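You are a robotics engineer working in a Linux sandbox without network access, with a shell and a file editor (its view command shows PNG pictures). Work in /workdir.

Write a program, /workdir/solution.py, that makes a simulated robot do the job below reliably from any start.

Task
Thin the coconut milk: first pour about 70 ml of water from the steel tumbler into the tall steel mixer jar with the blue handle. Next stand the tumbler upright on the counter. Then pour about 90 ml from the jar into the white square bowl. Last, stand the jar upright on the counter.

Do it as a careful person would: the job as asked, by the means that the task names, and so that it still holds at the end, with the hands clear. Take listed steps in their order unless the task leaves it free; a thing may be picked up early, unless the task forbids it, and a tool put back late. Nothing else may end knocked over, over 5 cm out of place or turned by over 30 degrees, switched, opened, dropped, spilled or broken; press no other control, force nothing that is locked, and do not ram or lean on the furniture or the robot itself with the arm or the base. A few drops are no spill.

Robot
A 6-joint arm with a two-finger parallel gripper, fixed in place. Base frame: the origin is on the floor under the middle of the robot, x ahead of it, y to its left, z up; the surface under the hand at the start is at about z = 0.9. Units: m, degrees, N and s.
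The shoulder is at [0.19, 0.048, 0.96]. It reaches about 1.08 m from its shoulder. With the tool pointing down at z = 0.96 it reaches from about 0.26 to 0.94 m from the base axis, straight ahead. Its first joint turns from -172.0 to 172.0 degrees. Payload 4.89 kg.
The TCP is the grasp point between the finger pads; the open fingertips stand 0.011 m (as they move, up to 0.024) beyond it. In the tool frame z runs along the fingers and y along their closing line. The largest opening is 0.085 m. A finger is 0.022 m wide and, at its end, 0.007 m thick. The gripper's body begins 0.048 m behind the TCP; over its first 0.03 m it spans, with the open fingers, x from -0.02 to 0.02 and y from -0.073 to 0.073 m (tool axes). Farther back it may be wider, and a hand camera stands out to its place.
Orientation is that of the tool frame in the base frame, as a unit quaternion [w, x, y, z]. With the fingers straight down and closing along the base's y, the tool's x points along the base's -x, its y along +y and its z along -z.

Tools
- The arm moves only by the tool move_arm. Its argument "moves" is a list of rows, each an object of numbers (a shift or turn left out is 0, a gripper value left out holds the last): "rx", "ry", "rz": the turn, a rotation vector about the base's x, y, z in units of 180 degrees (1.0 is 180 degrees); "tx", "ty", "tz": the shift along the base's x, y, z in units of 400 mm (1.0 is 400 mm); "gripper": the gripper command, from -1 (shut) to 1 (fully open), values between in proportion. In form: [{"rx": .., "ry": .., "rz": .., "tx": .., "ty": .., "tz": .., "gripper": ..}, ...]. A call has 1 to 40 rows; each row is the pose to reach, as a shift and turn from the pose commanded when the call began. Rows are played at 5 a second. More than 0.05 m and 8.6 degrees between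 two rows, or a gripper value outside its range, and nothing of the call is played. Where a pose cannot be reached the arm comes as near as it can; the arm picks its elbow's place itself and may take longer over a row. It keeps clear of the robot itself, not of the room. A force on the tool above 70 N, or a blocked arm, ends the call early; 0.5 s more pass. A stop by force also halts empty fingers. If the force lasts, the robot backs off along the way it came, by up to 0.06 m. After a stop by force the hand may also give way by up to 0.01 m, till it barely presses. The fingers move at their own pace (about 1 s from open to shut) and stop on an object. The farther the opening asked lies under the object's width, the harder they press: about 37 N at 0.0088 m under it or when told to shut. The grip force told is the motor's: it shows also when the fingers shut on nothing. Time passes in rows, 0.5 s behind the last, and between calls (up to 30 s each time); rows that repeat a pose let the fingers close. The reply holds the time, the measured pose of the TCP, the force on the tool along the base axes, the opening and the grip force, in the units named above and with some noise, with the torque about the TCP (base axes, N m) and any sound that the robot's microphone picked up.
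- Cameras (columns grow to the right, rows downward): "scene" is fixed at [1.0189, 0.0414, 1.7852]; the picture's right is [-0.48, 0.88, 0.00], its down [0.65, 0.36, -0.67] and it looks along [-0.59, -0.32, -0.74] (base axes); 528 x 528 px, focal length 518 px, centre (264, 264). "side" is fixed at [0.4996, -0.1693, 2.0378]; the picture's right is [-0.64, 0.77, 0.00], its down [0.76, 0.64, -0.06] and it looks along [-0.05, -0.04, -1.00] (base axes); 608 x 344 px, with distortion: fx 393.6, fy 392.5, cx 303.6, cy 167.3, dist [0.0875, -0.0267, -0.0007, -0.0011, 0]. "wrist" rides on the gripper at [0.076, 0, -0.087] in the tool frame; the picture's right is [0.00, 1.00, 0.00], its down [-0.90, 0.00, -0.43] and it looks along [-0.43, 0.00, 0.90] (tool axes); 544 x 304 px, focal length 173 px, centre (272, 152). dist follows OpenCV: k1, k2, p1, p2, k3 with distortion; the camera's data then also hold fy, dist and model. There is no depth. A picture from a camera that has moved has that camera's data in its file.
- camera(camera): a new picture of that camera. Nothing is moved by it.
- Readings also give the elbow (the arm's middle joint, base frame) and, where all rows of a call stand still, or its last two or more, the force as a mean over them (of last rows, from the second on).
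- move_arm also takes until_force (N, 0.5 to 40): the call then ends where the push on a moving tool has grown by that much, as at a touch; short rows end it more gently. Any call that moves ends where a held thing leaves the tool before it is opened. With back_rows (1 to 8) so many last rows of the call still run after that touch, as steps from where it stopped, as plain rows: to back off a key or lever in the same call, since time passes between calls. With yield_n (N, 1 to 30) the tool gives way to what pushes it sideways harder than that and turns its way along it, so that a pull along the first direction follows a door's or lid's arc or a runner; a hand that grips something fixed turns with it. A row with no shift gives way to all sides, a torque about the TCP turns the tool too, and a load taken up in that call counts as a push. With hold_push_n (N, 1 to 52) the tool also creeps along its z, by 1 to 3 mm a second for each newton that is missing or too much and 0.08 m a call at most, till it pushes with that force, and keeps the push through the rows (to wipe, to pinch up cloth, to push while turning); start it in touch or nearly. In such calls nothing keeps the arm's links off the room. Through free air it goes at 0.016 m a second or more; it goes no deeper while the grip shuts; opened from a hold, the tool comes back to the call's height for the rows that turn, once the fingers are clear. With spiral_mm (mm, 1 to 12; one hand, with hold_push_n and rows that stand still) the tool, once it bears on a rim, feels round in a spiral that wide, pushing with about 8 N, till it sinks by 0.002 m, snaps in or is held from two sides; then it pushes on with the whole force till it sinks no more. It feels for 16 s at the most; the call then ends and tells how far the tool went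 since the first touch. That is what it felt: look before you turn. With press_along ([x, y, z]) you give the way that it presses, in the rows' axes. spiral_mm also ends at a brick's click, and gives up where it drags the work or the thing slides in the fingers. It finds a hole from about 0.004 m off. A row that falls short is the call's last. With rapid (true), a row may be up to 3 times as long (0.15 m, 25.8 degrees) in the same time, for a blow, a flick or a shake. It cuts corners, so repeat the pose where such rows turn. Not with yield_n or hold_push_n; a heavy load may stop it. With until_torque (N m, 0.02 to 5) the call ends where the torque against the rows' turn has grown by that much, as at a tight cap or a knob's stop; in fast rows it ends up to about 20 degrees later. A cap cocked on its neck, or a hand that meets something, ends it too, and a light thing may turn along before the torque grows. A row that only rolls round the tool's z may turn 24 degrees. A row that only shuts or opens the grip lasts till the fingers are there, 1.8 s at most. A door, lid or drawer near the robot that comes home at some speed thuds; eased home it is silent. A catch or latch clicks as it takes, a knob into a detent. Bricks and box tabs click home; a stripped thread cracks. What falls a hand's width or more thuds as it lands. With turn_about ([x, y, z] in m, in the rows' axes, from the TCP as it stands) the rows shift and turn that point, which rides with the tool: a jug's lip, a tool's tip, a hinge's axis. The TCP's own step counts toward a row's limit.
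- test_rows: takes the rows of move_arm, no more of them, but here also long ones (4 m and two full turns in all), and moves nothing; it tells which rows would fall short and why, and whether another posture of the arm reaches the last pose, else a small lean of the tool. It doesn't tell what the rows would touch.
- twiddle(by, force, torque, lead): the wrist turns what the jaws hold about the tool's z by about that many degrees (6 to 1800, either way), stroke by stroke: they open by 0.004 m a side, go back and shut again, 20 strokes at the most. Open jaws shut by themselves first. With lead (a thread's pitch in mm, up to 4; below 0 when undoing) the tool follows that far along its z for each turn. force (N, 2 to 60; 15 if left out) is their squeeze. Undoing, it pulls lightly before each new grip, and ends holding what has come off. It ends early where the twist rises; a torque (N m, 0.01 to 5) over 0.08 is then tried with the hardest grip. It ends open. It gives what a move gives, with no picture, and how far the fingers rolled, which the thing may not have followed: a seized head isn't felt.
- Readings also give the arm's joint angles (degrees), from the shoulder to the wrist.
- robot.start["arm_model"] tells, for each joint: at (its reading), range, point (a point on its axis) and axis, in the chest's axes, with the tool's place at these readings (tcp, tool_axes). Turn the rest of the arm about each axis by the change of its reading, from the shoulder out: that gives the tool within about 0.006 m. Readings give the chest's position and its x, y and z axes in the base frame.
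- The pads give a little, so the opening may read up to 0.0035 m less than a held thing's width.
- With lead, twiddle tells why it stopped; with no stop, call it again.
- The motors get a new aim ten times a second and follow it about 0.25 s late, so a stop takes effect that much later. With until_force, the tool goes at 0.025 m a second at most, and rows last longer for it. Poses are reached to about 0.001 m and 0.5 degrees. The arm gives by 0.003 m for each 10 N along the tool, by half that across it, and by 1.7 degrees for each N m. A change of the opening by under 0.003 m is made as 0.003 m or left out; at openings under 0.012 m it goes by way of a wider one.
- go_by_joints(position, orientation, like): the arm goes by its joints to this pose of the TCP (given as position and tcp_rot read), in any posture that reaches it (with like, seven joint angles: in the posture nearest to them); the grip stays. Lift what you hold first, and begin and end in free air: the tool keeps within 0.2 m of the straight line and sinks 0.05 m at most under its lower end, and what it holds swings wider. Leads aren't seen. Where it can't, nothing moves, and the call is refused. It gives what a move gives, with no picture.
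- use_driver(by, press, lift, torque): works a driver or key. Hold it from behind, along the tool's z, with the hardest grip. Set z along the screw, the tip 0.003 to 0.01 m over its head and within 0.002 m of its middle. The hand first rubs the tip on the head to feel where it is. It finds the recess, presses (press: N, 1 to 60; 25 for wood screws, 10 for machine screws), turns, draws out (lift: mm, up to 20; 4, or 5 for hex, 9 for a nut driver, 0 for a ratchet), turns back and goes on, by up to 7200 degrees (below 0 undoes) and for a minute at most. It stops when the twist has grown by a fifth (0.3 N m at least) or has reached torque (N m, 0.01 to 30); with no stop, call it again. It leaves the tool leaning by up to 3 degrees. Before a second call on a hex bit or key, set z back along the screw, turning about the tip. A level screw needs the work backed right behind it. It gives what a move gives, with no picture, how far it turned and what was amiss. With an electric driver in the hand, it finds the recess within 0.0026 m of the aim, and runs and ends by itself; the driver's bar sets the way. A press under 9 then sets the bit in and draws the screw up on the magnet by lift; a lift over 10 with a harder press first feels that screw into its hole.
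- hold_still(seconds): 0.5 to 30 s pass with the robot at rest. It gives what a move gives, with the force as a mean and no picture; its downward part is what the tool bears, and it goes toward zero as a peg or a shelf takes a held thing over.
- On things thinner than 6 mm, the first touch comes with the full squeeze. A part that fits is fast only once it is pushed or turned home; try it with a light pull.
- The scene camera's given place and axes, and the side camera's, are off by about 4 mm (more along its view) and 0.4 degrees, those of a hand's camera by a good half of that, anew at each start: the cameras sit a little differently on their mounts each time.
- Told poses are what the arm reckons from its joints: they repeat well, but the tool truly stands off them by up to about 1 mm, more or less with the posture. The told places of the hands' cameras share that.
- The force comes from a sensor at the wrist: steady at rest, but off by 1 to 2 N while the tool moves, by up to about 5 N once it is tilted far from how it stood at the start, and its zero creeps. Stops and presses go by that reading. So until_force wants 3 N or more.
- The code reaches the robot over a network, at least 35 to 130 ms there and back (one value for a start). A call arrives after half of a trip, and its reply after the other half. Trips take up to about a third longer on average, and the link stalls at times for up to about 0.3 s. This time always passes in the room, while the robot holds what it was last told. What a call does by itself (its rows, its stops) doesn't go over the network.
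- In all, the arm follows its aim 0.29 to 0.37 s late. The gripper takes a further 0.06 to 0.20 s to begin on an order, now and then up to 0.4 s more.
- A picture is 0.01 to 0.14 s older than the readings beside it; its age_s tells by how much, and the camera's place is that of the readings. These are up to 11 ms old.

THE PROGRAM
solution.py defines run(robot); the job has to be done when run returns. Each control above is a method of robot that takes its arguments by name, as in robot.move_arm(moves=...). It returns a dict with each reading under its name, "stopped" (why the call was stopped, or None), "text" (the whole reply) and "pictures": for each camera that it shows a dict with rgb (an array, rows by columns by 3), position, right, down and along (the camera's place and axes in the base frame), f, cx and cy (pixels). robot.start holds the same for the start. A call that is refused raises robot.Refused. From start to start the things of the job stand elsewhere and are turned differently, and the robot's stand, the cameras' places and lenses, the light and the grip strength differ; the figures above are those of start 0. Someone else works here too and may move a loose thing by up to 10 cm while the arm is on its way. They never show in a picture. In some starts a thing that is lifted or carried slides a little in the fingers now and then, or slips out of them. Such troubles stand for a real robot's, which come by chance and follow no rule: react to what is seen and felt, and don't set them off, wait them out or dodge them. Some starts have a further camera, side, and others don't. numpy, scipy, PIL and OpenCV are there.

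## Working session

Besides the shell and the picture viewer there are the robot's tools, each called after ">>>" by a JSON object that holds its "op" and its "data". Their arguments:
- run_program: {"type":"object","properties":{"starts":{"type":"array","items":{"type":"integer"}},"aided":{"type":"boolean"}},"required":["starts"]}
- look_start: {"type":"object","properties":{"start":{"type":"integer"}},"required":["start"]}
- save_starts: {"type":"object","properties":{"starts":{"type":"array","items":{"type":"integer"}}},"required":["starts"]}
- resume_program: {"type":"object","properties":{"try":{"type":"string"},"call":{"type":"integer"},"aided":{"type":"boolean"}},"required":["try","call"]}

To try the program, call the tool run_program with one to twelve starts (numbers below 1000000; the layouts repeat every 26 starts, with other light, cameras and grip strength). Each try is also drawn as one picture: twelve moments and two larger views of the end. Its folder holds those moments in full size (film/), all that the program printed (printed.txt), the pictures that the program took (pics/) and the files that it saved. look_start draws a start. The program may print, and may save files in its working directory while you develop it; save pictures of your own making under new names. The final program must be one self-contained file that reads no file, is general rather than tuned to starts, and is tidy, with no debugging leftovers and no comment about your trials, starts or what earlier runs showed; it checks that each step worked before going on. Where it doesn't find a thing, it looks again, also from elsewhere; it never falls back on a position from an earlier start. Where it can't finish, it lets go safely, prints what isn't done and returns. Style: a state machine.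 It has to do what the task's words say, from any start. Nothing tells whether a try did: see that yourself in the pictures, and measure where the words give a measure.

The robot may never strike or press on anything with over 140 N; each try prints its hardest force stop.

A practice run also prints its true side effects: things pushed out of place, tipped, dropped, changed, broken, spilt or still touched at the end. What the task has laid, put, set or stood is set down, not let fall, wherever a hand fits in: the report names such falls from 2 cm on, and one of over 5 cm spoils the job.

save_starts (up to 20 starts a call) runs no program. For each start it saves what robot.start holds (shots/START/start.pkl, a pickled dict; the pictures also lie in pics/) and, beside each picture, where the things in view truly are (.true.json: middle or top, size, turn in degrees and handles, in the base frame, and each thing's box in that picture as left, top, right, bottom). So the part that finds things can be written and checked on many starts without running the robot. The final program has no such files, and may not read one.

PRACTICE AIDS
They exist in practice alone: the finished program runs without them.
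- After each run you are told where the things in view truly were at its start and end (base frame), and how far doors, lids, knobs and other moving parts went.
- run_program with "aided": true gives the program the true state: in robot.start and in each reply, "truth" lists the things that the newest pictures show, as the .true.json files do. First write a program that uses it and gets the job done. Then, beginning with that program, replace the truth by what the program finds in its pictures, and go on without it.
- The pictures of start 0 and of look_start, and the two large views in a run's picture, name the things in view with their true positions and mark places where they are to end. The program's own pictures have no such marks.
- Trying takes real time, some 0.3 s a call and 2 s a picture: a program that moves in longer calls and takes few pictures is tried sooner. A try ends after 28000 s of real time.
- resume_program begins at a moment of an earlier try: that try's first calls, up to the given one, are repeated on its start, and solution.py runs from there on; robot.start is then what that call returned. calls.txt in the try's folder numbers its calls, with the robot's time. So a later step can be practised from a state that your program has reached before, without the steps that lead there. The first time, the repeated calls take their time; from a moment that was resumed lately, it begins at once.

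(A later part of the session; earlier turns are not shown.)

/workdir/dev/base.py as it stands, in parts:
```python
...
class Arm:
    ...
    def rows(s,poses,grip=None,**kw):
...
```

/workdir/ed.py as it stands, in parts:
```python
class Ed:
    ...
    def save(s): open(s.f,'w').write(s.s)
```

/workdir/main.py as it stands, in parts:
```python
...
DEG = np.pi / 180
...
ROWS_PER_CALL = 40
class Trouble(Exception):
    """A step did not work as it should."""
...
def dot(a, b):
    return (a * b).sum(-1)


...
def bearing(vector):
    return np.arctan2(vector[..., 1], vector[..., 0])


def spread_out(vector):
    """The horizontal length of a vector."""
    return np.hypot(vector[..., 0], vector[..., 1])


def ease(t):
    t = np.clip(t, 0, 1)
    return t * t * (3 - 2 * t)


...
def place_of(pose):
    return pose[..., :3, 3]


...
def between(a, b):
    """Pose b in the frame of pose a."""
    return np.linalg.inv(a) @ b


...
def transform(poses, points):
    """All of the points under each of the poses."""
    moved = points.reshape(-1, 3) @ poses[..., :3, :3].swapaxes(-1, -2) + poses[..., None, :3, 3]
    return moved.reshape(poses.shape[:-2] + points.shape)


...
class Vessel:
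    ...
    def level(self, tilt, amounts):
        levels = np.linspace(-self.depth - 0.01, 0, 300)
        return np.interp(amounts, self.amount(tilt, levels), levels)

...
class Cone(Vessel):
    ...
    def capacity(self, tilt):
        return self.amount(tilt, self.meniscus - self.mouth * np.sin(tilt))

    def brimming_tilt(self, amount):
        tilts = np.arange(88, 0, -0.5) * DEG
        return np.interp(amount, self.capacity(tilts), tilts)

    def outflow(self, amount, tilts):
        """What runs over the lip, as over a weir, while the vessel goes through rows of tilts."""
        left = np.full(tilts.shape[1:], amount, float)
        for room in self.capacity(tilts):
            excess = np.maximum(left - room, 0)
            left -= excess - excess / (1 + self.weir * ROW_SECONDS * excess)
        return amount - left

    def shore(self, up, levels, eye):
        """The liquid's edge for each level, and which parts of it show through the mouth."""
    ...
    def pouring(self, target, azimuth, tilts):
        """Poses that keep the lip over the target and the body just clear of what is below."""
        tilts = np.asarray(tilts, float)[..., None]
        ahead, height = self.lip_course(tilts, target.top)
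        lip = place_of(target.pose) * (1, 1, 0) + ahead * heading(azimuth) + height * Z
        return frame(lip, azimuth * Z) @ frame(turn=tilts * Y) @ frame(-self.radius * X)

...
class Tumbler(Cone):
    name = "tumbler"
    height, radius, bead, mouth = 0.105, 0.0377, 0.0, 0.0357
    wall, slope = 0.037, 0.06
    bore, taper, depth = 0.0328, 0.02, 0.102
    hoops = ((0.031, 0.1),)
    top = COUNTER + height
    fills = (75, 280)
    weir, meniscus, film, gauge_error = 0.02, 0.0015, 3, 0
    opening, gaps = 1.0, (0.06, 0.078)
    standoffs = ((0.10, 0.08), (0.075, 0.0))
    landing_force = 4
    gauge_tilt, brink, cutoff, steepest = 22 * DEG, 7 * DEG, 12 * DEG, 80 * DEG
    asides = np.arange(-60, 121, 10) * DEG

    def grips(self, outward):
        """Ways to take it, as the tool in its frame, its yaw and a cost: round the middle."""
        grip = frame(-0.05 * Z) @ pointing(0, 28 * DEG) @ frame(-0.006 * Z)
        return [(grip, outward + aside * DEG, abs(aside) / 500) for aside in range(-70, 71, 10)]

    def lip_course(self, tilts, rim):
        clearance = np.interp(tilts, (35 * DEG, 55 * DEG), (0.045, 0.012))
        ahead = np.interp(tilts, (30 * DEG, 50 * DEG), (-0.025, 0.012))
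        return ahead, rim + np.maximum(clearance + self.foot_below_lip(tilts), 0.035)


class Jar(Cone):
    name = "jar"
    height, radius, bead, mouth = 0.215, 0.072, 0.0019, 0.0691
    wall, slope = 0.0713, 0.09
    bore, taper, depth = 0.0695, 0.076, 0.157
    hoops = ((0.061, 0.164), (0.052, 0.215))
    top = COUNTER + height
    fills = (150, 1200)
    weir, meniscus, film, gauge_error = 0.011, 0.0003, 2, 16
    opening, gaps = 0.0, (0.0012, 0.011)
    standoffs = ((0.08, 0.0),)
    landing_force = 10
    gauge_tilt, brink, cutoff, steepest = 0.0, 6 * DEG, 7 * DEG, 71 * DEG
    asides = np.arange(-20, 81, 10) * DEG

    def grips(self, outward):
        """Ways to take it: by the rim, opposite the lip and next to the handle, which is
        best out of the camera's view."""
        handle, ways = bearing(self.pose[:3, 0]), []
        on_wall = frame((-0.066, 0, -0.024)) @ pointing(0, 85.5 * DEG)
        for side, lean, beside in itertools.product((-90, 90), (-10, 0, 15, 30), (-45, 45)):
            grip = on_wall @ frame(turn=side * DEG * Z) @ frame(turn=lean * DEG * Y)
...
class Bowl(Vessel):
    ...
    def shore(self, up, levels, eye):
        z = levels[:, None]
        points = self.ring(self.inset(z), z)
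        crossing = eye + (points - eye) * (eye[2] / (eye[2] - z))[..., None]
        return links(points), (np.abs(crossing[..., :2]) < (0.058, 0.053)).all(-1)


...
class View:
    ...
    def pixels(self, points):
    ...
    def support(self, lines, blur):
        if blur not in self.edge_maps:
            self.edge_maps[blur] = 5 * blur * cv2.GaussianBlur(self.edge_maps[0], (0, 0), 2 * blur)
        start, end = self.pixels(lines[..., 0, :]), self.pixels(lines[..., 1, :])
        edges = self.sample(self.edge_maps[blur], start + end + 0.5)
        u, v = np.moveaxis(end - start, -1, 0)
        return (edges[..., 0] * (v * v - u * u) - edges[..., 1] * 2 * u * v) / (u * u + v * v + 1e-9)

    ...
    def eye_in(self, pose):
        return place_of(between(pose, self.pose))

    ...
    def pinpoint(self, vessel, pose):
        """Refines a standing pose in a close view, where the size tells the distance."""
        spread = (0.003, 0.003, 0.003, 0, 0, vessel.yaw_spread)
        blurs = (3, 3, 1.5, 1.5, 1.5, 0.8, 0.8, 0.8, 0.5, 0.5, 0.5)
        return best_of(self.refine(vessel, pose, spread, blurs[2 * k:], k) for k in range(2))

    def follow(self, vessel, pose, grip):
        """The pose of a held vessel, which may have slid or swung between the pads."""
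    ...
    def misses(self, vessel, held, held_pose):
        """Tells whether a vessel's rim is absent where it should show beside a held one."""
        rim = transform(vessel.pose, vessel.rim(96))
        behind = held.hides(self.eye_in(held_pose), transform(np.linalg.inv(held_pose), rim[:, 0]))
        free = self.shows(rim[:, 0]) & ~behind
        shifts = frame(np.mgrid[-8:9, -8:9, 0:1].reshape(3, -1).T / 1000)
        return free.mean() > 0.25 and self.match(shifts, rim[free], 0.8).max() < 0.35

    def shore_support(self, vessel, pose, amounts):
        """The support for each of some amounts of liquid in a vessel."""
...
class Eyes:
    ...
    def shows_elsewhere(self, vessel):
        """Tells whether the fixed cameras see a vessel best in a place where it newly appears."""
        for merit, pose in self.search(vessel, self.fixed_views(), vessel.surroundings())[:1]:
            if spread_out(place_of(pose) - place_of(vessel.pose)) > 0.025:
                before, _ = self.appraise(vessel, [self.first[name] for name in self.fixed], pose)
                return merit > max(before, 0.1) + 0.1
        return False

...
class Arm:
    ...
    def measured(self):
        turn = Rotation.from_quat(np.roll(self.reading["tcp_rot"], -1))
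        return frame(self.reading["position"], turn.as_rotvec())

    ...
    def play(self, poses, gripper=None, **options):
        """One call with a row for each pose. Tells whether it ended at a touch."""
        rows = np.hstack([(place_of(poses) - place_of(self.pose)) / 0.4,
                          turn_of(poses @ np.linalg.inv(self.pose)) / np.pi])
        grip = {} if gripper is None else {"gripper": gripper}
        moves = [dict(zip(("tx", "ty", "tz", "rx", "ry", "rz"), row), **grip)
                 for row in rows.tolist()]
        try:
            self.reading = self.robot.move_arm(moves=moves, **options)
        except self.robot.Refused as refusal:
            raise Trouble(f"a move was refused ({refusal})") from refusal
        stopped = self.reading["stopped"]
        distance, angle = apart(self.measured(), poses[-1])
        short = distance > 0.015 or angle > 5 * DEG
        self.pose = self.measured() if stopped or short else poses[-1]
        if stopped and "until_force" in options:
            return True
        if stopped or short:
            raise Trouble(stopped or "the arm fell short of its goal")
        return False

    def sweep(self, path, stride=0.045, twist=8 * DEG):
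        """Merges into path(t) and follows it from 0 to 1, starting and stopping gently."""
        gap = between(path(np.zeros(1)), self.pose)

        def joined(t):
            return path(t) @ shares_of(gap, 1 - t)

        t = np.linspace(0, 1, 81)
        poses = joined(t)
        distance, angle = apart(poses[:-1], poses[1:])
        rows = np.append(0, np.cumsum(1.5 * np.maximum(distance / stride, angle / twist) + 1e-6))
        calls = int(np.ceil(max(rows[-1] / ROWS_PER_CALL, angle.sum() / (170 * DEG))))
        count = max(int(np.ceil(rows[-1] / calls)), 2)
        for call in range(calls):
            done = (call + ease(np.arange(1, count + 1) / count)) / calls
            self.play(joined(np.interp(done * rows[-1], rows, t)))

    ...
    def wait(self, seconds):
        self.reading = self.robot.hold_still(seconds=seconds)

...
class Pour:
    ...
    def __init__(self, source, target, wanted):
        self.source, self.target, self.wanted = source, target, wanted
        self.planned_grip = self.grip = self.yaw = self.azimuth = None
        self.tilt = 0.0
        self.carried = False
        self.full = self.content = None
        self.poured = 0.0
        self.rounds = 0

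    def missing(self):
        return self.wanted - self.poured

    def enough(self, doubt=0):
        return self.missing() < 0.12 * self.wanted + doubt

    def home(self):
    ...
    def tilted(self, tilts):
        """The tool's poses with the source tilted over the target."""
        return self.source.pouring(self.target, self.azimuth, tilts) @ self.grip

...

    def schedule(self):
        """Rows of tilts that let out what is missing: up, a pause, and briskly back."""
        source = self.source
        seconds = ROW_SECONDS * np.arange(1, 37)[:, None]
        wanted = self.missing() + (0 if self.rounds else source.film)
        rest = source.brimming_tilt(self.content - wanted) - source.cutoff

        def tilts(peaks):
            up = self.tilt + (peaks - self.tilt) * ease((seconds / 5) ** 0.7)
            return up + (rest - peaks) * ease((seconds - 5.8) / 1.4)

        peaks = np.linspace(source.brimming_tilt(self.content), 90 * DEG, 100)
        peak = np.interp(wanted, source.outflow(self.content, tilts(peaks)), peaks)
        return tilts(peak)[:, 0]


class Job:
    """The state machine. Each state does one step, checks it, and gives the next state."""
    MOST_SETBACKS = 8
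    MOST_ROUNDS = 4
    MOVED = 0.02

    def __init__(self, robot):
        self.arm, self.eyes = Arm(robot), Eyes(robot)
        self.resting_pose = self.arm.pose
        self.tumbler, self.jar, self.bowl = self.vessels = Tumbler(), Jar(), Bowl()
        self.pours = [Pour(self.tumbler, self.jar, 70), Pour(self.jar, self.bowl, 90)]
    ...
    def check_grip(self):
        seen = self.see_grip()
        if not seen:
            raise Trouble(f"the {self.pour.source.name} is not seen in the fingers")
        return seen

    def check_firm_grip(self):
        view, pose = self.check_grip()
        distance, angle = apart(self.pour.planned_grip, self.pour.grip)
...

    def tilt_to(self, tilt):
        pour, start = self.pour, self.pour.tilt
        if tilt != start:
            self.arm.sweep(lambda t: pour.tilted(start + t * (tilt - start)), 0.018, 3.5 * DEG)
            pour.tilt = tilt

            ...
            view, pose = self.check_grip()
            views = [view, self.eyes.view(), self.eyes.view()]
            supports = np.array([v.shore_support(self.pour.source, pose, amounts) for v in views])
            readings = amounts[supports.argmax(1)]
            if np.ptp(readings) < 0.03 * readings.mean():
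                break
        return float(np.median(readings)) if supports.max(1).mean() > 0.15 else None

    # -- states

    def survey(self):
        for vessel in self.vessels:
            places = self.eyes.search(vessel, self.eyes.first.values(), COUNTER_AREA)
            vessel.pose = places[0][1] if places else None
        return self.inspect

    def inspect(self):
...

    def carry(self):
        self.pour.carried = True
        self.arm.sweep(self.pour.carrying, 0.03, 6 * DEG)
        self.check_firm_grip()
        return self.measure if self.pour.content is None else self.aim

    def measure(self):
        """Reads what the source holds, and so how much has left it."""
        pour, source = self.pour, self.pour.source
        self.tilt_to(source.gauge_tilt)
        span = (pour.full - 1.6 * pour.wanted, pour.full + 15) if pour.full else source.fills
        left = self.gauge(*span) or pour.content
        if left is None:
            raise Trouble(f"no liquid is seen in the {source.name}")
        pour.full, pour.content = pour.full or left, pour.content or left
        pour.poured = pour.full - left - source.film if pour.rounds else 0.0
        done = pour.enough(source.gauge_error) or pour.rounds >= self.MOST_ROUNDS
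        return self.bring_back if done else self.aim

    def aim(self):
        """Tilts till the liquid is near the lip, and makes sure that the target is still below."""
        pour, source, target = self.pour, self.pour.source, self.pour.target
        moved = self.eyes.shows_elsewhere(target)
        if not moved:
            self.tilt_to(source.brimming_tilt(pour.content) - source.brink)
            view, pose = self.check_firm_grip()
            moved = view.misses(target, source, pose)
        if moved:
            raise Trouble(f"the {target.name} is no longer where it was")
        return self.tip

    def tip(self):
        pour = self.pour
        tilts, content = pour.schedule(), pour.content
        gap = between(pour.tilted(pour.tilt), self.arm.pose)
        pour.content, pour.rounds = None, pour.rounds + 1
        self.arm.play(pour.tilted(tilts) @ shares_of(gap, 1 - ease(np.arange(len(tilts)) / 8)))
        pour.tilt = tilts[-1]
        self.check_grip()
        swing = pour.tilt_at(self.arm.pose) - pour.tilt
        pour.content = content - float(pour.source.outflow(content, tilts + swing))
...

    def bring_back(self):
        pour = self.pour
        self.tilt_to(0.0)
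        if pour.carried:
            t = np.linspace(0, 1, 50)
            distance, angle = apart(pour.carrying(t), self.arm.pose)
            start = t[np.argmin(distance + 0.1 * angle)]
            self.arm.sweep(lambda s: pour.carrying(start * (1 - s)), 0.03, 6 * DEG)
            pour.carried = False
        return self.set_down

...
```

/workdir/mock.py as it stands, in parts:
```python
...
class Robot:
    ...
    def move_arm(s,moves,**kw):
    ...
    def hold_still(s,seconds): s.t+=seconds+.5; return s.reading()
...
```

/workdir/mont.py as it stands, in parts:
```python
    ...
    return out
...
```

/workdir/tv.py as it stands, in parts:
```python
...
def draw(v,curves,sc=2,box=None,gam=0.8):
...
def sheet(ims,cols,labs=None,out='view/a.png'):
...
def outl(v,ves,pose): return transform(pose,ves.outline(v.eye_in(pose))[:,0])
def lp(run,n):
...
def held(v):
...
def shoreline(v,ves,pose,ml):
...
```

View /workdir/view/a.png

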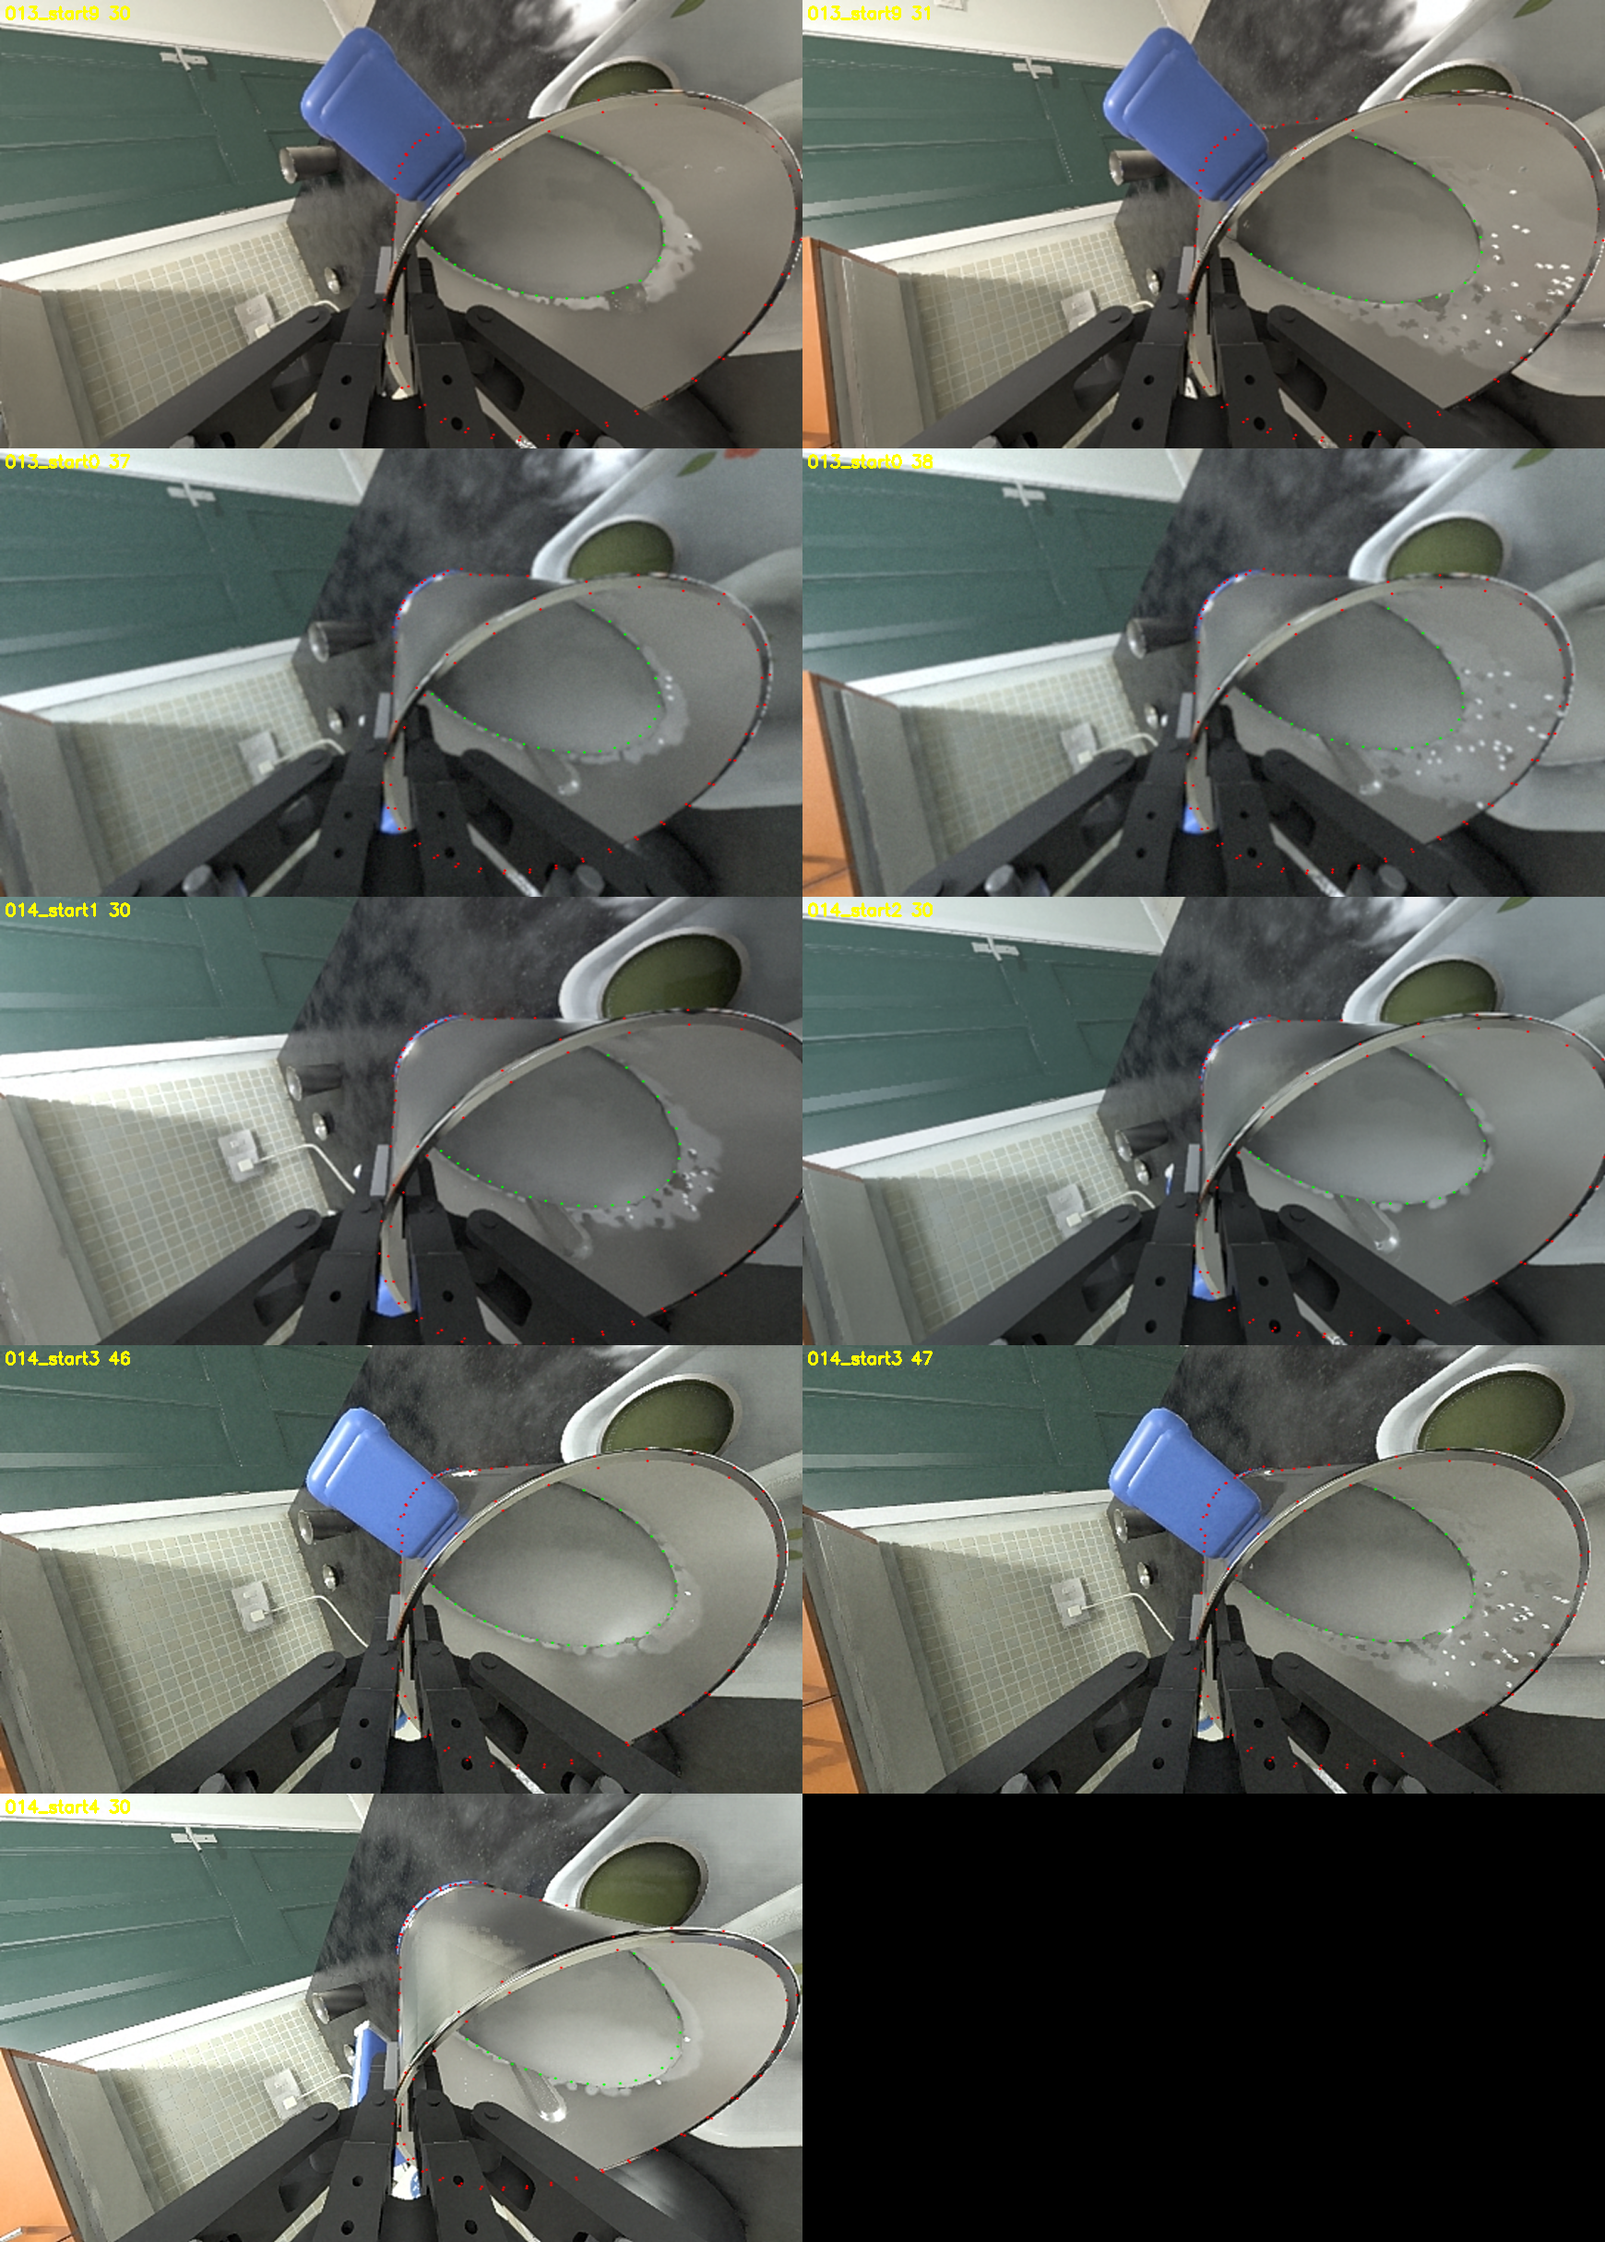

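```bash
cd /workdir && cat > c13.py <<'E'
from tv import *
ims=[];labs=[]
for run in sys.argv[1:]:
  for f in sorted(glob.glob(f'runs/{run}/p*_check_bowl_wrist.pkl'))[-1:]:
    v=lp(run,int(f.split('/')[-1][1:4])); b=Bowl(); b.content=95
    sup,pose=v.pinpoint(b,v.o['vessels']['bowl'])
    am=np.arange(0,250,.5); s=v.shore_support(b,pose,am); ml=am[s.argmax()]
    c=v.pixels(place_of(pose)); box=(c[0]-65,c[1]-65,c[0]+65,c[1]+65)
    ims.append(draw(v,[shoreline(v,b,pose,ml)[::3]],sc=4,box=box,gam=1.5)); labs.append(f'{run} {ml}')
    print(run,ml,round(s.max(),2),place_of(pose),v.focal, s[120:280:10].round(2))
sheet(ims,3,labs)
E
python3 c13.py 013_start9 013_start0 014_start1 014_start2 014_start3 014_start4
```

```text
013_start9 91.0 0.96 [ 0.742  -0.1339  0.9573] [173.3 173.3] [0.54 0.61 0.69 0.77 0.86 0.93 0.96 0.95 0.88 0.78 0.68 0.59 0.53 0.51 0.51 0.52]
013_start0 94.0 0.63 [ 0.7402 -0.1339  0.9561] [173.3 173.3] [0.19 0.25 0.33 0.41 0.49 0.57 0.62 0.63 0.59 0.51 0.41 0.31 0.24 0.2  0.2  0.21]
014_start1 91.0 0.66 [ 0.7919 -0.136   0.9574] [173.3 173.3] [0.39 0.42 0.46 0.51 0.57 0.62 0.65 0.64 0.58 0.5  0.42 0.36 0.33 0.33 0.33 0.34]
014_start2 96.0 0.67 [ 0.7411 -0.1336  0.9576] [173.3 173.3] [0.1  0.14 0.21 0.31 0.43 0.55 0.64 0.67 0.65 0.58 0.5  0.42 0.35 0.31 0.28 0.27]
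014_start3 115.5 1.16 [ 0.7918 -0.1339  0.958 ] [173.3 173.3] [0.19 0.23 0.26 0.31 0.37 0.46 0.57 0.72 0.88 1.02 1.12 1.16 1.14 1.07 0.99 0.91]
014_start4 109.5 1.08 [ 0.7918 -0.0846  0.9581] [173.3 173.3] [0.23 0.25 0.28 0.33 0.41 0.53 0.67 0.82 0.96 1.05 1.08 1.04 0.96 0.86 0.78 0.72]
```

View /workdir/view/a.png

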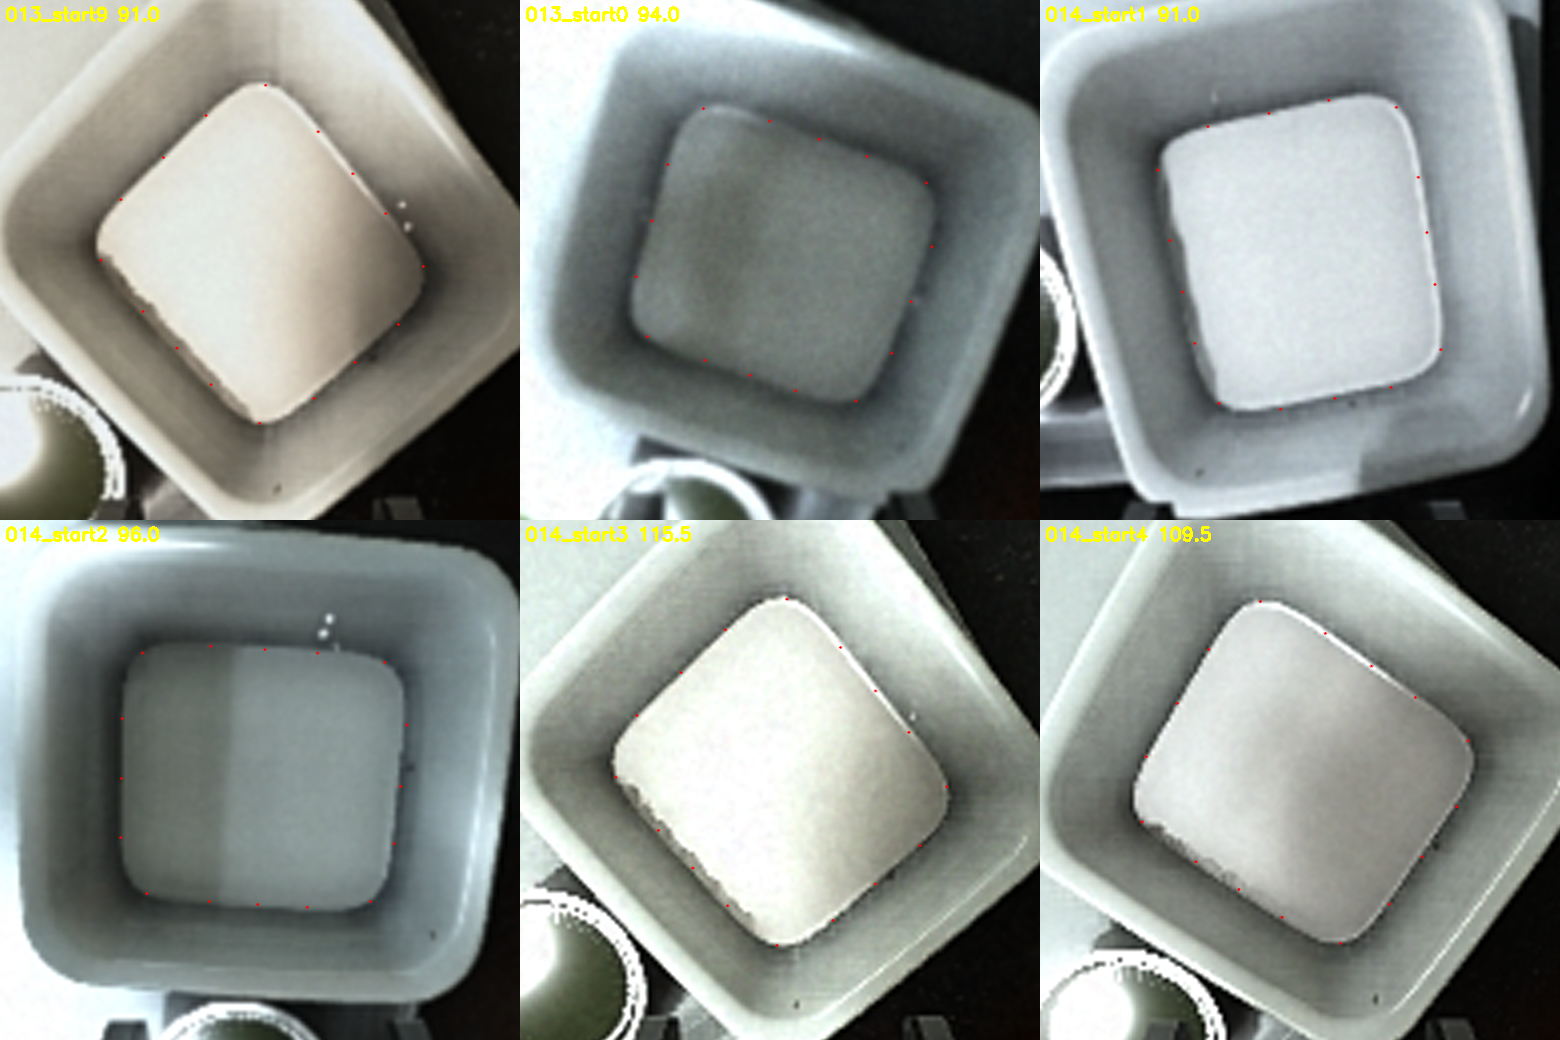

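```bash
cd /workdir && cat > c14.py <<'E'
from tv import *
for run in sys.argv[1:]:
  for f in sorted(glob.glob(f'runs/{run}/p*_check_bowl_wrist.pkl'))[-1:]:
    v=lp(run,int(f.split('/')[-1][1:4])); b=Bowl(); b.content=95
    sup,pose=v.pinpoint(b,v.o['vessels']['bowl'])
    am=np.arange(30,200,.5); L,ok=b.shore(Z,b.level(0,am),v.eye_in(pose))
    S=v.support(transform(pose,L),0.5)
    sides=[am[np.roll(S,8-24*k,1)[:,:16].mean(1).argmax()] for k in range(4)]
    print(run,sides,'pairs',(sides[0]+sides[2])/2,(sides[1]+sides[3])/2,'z',round(pose[2,3],4),'yaw',round(bearing(pose[:3,0])/DEG))
E
python3 c14.py 012_start11 013_start9 013_start0 014_start1 014_start2 014_start3 014_start4; ls runs/014_start3/film; python3 -c "
from PIL import Image; import glob
print([Image.open(f).size for f in sorted(glob.glob('runs/014_start3/film/*.png'))])"
```

```text
012_start11 [np.float64(120.5), np.float64(134.5), np.float64(108.5), np.float64(134.5)] pairs 114.5 134.5 z 0.9581 yaw 101
013_start9 [np.float64(90.5), np.float64(51.5), np.float64(76.0), np.float64(104.0)] pairs 83.25 77.75 z 0.9573 yaw 102
013_start0 [np.float64(96.0), np.float64(99.5), np.float64(73.0), np.float64(99.0)] pairs 84.5 99.25 z 0.9561 yaw 101
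014_start1 [np.float64(92.5), np.float64(54.5), np.float64(76.5), np.float64(104.5)] pairs 84.5 79.5 z 0.9574 yaw 101
014_start2 [np.float64(93.0), np.float64(105.5), np.float64(82.5), np.float64(108.5)] pairs 87.75 107.0 z 0.9576 yaw 101
014_start3 [np.float64(110.5), np.float64(126.5), np.float64(109.5), np.float64(132.0)] pairs 110.0 129.25 z 0.958 yaw 102
014_start4 [np.float64(105.0), np.float64(117.5), np.float64(99.5), np.float64(122.5)] pairs 102.25 120.0 z 0.9581 yaw 102
00_0s.png
01_23s.png
02_35s.png
03_54s.png
04_68s.png
05_88s.png
06_103s.png
07_125s.png
08_140s.png
09_170s.png
10_190s.png
11_224s.png
[(640, 400), (640, 400), (640, 400), (640, 400), (640, 400), (640, 400), (640, 400), (640, 400), (640, 400), (640, 400), (640, 400), (640, 400)]
```

```bash
cd /workdir && cat > c12.py <<'E'
from tv import *
R=[('013_start9',13,14,161.5,94.5),('013_start0',13,14,204,140.5),('014_start1',13,14,175,99),('014_start2',13,14,207.5,136.5),('014_start3',29,30,185.5,110.5),('014_start4',13,14,159,81)]
ims=[];labs=[]
for run,a,b,full,left in R:
    out=[]
    for n in (a,b):
        v=lp(run,n); ves,pose,sup=held(v)
        am=np.arange(40,260,0.5); s=v.shore_support(ves,pose,am)
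        out.append((float(am[s.argmax()]),round(float(s.max()),2),round(float(np.arccos(pose[2,2])/DEG),2)))
        ims.append(draw(v,[outl(v,ves,pose)[::3],shoreline(v,ves,pose,am[s.argmax()])[::2]],sc=1.6,box=(130,0,420,260))); labs.append(f'{run} {n}')
    print(run,'full',full,'left',left,out,full-left,out[0][0]-out[1][0])
sheet(ims,4,labs)
E
python3 c12.py
```

```text
013_start9 full 161.5 left 94.5 [(154.0, 0.72, 47.18), (84.5, 0.72, 54.03)] 67.0 69.5
013_start0 full 204 left 140.5 [(205.0, 0.4, 38.83), (134.0, 0.6, 47.27)] 63.5 71.0
014_start1 full 175 left 99 [(170.0, 0.61, 46.77), (91.0, 0.78, 53.42)] 76 79.0
014_start2 full 207.5 left 136.5 [(200.0, 0.54, 39.84), (128.5, 0.7, 48.06)] 71.0 71.5
014_start3 full 185.5 left 110.5 [(179.5, 0.75, 44.25), (99.5, 0.78, 51.67)] 75.0 80.0
014_start4 full 159 left 81 [(153.0, 0.72, 49.5), (74.0, 0.83, 55.45)] 78 79.0
```

View /workdir/view/a.png

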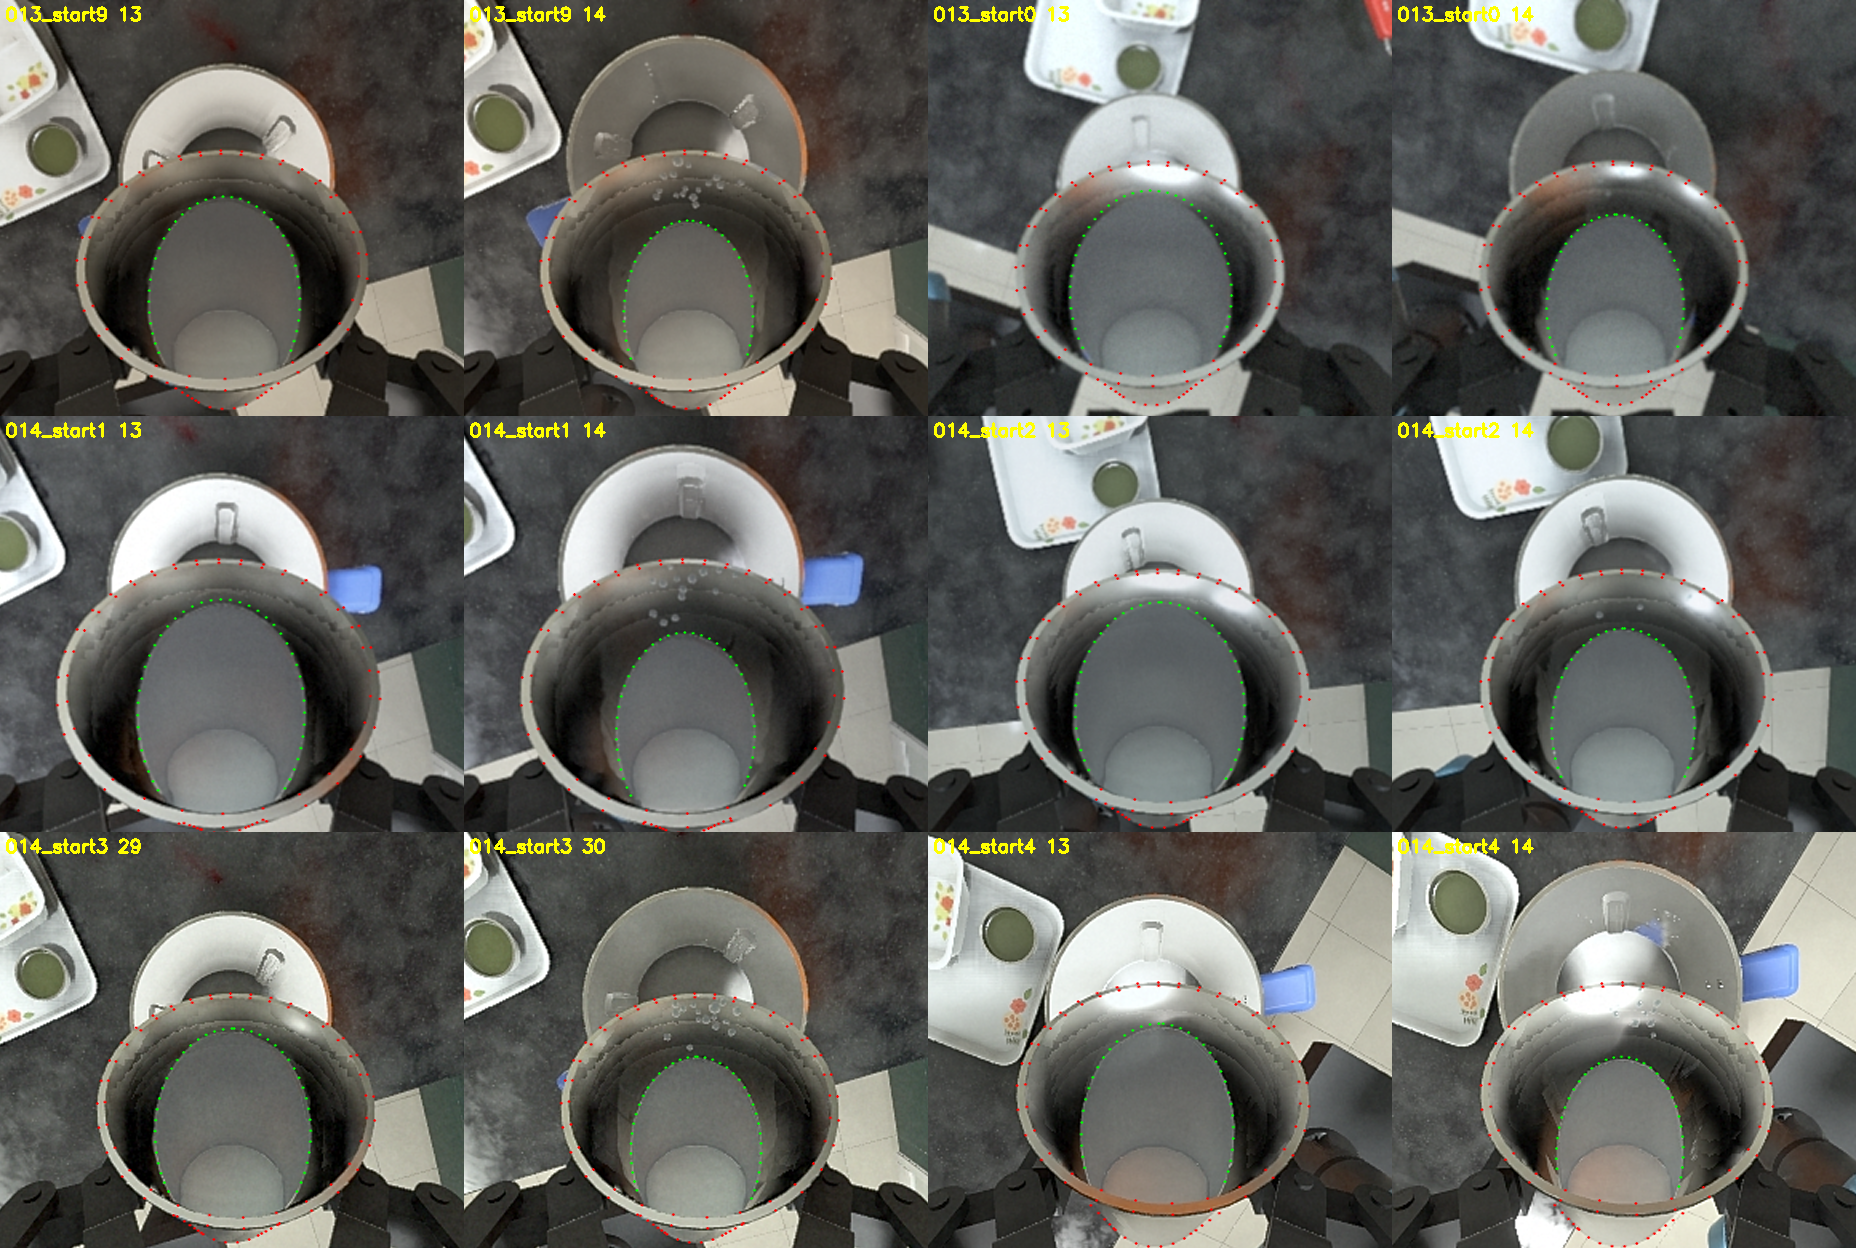

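```bash
cd /workdir && cp main.py dev/main_014.py && grep "follow\|TROUBLE" runs/014_start4/log.txt | cut -c1-150; cat ed.py; cat > /tmp/e.py <<'E'
from ed import Ed
rep=Ed('main.py')
rep('''    weir, meniscus, film, gauge_error = 0.02, 0.0015, 3, 0
''','''    weir, meniscus, film = 0.02, 0.0007, 3
''')
rep('''    gauge_tilt, brink, cutoff, steepest = 22 * DEG, 7 * DEG, 12 * DEG, 80 * DEG
''','''    sounding_tilt, gauge_margin, cutoff, steepest = 22 * DEG, 14 * DEG, 12 * DEG, 80 * DEG
''')
rep('''    weir, meniscus, film, gauge_error = 0.011, 0.0003, 2, 16
''','''    weir, meniscus, film = 0.011, -0.0018, 2
''')
rep('''    gauge_tilt, brink, cutoff, steepest = 0.0, 6 * DEG, 7 * DEG, 71 * DEG
''','''    sounding_tilt, gauge_margin, cutoff, steepest = 0.0, 6 * DEG, 7 * DEG, 71 * DEG
''')
rep('''        try:
            self.reading = self.robot.move_arm(moves=moves, **options)
        except self.robot.Refused as refusal:
            raise Trouble(f"a move was refused ({refusal})") from refusal
''','''        try:
            self.reading = self.robot.move_arm(moves=moves, **options)
        except self.robot.Refused as refusal:
            self.wait(0.5)
            self.pose = self.measured()
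            raise Trouble(f"a move was refused ({refusal})") from refusal
''')
rep('''    def sweep(self, path, stride=0.045, twist=8 * DEG):''','''    def sweep(self, path, stride=0.045, twist=8 * DEG, rows_per_call=ROWS_PER_CALL):''')
rep('''max(rows[-1] / ROWS_PER_CALL, angle''','''max(rows[-1] / rows_per_call, angle''')
rep('''        self.tilt = 0.0
        self.carried = False
        self.full = self.content = None
''','''        self.tilt = 0.0
        self.carried = False
        self.doubted_place = np.zeros(3)
        self.gauge_tilt = self.full = self.content = None
''')
rep.between('''    def schedule(self):''','''

class Job:''','''    def stages(self, peak):
        """Rows of tilts for each stage of a round: up to the peak in steps, and briskly back."""
        onset = self.source.brimming_tilt(self.content)
        rest = self.source.brimming_tilt(self.content - self.missing()) - self.source.cutoff
        ends = [self.tilt] + [onset + share * (peak - onset) for share in (0.1, 0.6, 1)] + [rest]
        return [a + (b - a) * ease(np.arange(1, 8) / 7) for a, b in zip(ends, ends[1:])]

    def outflow(self, stages):
        """What the stages let out, with the pauses that follow them."""
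        held = [np.pad(tilts, (0, pause), "edge") for tilts, pause in zip(stages, (6, 6, 3, 3))]
        return self.source.outflow(self.content, np.concatenate(held))

    def schedule(self):
        """The stages that let out what is missing."""
        wanted = self.missing() + (0 if self.rounds else self.source.film)
        peaks = self.source.brimming_tilt(self.content - wanted - np.linspace(0, 80, 12))
        outflows = [self.outflow(self.stages(peak)) for peak in peaks]
        return self.stages(np.interp(wanted, outflows, peaks))
''')
rep('''        left = np.full(tilts.shape[1:], amount, float)
        for room in self.capacity(tilts):
            excess = np.maximum(left - room, 0)
''','''        left = amount
        for room in self.capacity(tilts):
            excess = max(left - room, 0)
''')
rep.between('''    def tilt_to(self, tilt):''','''    # -- states''','''    def has_swung(self):
        """Tells whether the source has turned between the pads since it was last seen."""
        pour = self.pour
        expected = self.arm.pose @ np.linalg.inv(pour.grip)
        _, pose = self.eyes.view().follow(pour.source, expected, pour.grip)
        return dot(pose[:3, 2], expected[:3, 2]) < np.cos(2.5 * DEG)

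    def doubt_target(self):
        """Has the target looked for again, unless that has already found it in this place."""
        pour, place = self.pour, place_of(self.pour.target.pose)
        if spread_out(place - pour.doubted_place) > self.MOVED:
            pour.doubted_place = place
            raise Trouble(f"the {pour.target.name} is not seen where it was")

    def tilt_to(self, tilt):
        pour, start = self.pour, self.pour.tilt
        if tilt or start:
            self.arm.sweep(lambda t: pour.tilted(start + t * (tilt - start)), 0.018, 3.5 * DEG, 15)
            pour.tilt = tilt

    def gauge(self, low, high):
        """Reads what the held source contains, or None where its shoreline does not show."""
        amounts = np.arange(max(low, 5), high, 0.5)
        for _ in range(3):
            self.arm.wait(2)
            seen = [self.check_grip() for _ in range(3)]
            supports = np.array([view.shore_support(self.pour.source, pose, amounts)
                                 for view, pose in seen])
            readings = amounts[supports.argmax(1)]
            if np.ptp(readings) < 2 + 0.012 * readings.mean():
                break
        return float(np.median(readings)) if supports.max(1).mean() > 0.15 else None

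''')
rep.between('''    def carry(self):''','''    def bring_back(self):''','''    def carry(self):
        pour = self.pour
        pour.carried = True
        self.arm.sweep(pour.carrying, 0.03, 6 * DEG)
        self.check_firm_grip()
        if self.eyes.shows_elsewhere(pour.target):
            self.doubt_target()
        return self.aim if pour.gauge_tilt else self.sound

    def sound(self):
        """Reads roughly what the source holds, and so how far it can tilt without pouring."""
        pour, source = self.pour, self.pour.source
        self.tilt_to(source.sounding_tilt)
        pour.content = self.gauge(*source.fills)
        if pour.content is None:
            raise Trouble(f"no liquid is seen in the {source.name}")
        pour.gauge_tilt = source.brimming_tilt(pour.content) - source.gauge_margin
        return self.aim

    def aim(self):
        """Brings the lip over the target, and makes sure that the target is below."""
        pour = self.pour
        self.tilt_to(pour.gauge_tilt)
        view, pose = self.check_firm_grip()
        if view.misses(pour.target, pour.source, pose):
            self.doubt_target()
        return self.measure

    def measure(self):
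        """Reads what the source holds, always at the same tilt, and so how much has left it."""
        pour = self.pour
        self.tilt_to(pour.gauge_tilt)
        about = pour.content or pour.full - pour.wanted
        left = self.gauge(about - 1.2 * pour.wanted, about + 1.2 * pour.wanted) or pour.content
        if left is None:
            raise Trouble(f"no liquid is seen in the {pour.source.name}")
        if pour.rounds:
            pour.content, pour.poured = pour.content or left, pour.full - left - pour.source.film
        else:
            pour.content = pour.full = left
        return self.bring_back if pour.enough() or pour.rounds >= self.MOST_ROUNDS else self.tip

    def tip(self):
        """One round of pouring, which is cut short where the source turns in the fingers."""
        pour = self.pour
        self.tilt_to(pour.source.brimming_tilt(pour.content) - 6 * DEG)
        *early, last, back = stages = pour.schedule()
        left = pour.content - pour.outflow(stages)
        pour.content, pour.rounds = None, pour.rounds + 1
        for tilts in early:
            self.arm.play(pour.tilted(tilts))
            pour.tilt = tilts[-1]
            if self.has_swung():
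                return self.aim
        self.arm.play(pour.tilted(last))
        self.arm.play(pour.tilted(back))
        pour.tilt, pour.content = back[-1], left
        return self.measure

''')
rep('''    def enough(self, doubt=0):
        return self.missing() < 0.12 * self.wanted + doubt
''','''    def enough(self):
        return self.missing() < 0.12 * self.wanted
''')
rep.save()
E
PYTHONPATH=. python3 /tmp/e.py; python3 mock.py 1 2
```

```text
  29.6 lift           #6 follow sup 0.81 d [ 2.7 -0.7 -0.8] [0.76 0.97 0.  ] tilt 1.23 gap 0.0689 39.7 F [-0.7, -0.7, -2.6]
  36.8 carry          #7 follow sup 0.84 d [ 1.5 -1.2  0.3] [ 0.61  0.74 -0.  ] tilt 0.96 gap 0.068 36.6 F [1.5, 0.0, -1.9]
  42.7 measure        #8 follow sup 0.84 d [0.3 0.6 0.1] [-0.03  0.07  0.  ] tilt 22.07 gap 0.068 36.0 F [1.0, -0.5, -1.2]
  47.7 aim            #13 follow sup 0.81 d [ 0.2 -0.   0.5] [-0.08  0.12 -0.  ] tilt 49.50 gap 0.068 35.8 F [0.1, 0.1, -1.3]
  56.2 tip            #14 follow sup 0.78 d [0.  0.2 0.2] [ 0.01 -0.09 -0.  ] tilt 55.45 gap 0.068 35.2 F [0.2, 0.0, -1.0]
  63.3 measure        #15 follow sup 0.87 d [-0.4 -0.1 -0.3] [-0.1  -0.01  0.08] tilt 21.99 gap 0.068 35.2 F [1.1, -0.1, -0.9]
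  74.2 set_down       #18 follow sup 0.82 d [-0.  -0.1 -0. ] [ 0.39 -0.14 -0.  ] tilt 0.42 gap 0.068 35.6 F [-0.4, -0.1, -2.2]
 113.4 lift           #23 follow sup 0.42 d [ 1.1 -2.7 -2.1] [-0.64 -0.56  0.  ] tilt 0.85 gap 0.0048 40.4 F [0.2, -0.1, -12.2]
 117.7 carry          #24 follow sup 0.40 d [ 0.7  1.  -5.5] [-0.87  0.72  0.  ] tilt 1.13 gap 0.0045 39.2 F [0.0, 0.5, -12.0]
 120.8 measure        #25 follow sup 0.40 d [0.1 0.2 0.4] [-0.18  0.18  0.  ] tilt 1.38 gap 0.0039 39.3 F [0.0, 0.5, -12.2]
 129.1 aim            #30 follow sup 0.53 d [ 1.2 -0.2 -3.1] [ 1.29 -0.95  0.  ] tilt 54.62 gap 0.0028 37.6 F [-1.2, -1.0, -13.1]
 129.1 tip            TROUBLE a move was refused (the controller broke the call off; the robot may have moved)
 143.0 bring_back     TROUBLE the arm fell short of its goal
 146.7 set_down       #31 follow sup 0.49 d [ 0.6 -0.1 -7.3] [0.55 0.95 0.  ] tilt 1.09 gap 0.0028 38.1 F [0.3, -1.1, -10.7]
class Ed:
    def __init__(s,f='main.py'): s.f=f; s.s=open(f).read()
    def __call__(s,a,b):
        assert s.s.count(a)==1,(s.s.count(a),a); s.s=s.s.replace(a,b)
    def between(s,a,z,b):
        assert s.s.count(a)==1,(s.s.count(a),a); i=s.s.index(a); j=s.s.index(z,i+len(a)); s.s=s.s[:i]+b+s.s[j:]
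    def save(s): open(s.f,'w').write(s.s)
1 t 153 calls 52 pics 45 cpu 1.0 ['tumbler az  -20 turn    5 strain 0.41', 'jar az   60 turn   32 strain 0.61'] []
2 t 160 calls 52 pics 45 cpu 0.8 ['tumbler az    4 turn   18 strain 1.00', 'jar az   49 turn  101 strain 0.20'] []
```

```bash
cd /workdir && ls runs; cat > solution.py <<'E'
import numpy as np, pickle
def run(robot):
    R=[]
    for i in range(200):
        r=robot.hold_still(seconds=0.5)
        R.append((r["time_s"],*r["mean force"],*r["contact_force"],*r["moment"]))
    print(r["text"])
    R=np.array(R); np.save("R.npy",R)
    for k in (1,2,4,8,16,32):
        print(k, round(R[k,0]-R[0,0],2), np.std(R[k:,1:]-R[:-k,1:],0).round(4))
E
```

```text
002_start0
003_start0
003_start1
004_start11
005_start11
006_start11
007_start11
008_start11
009_start11
010_start0
010_start11
010_start5
010_start9
012_start11
013_start0
013_start9
014_start1
014_start2
014_start3
014_start4
```

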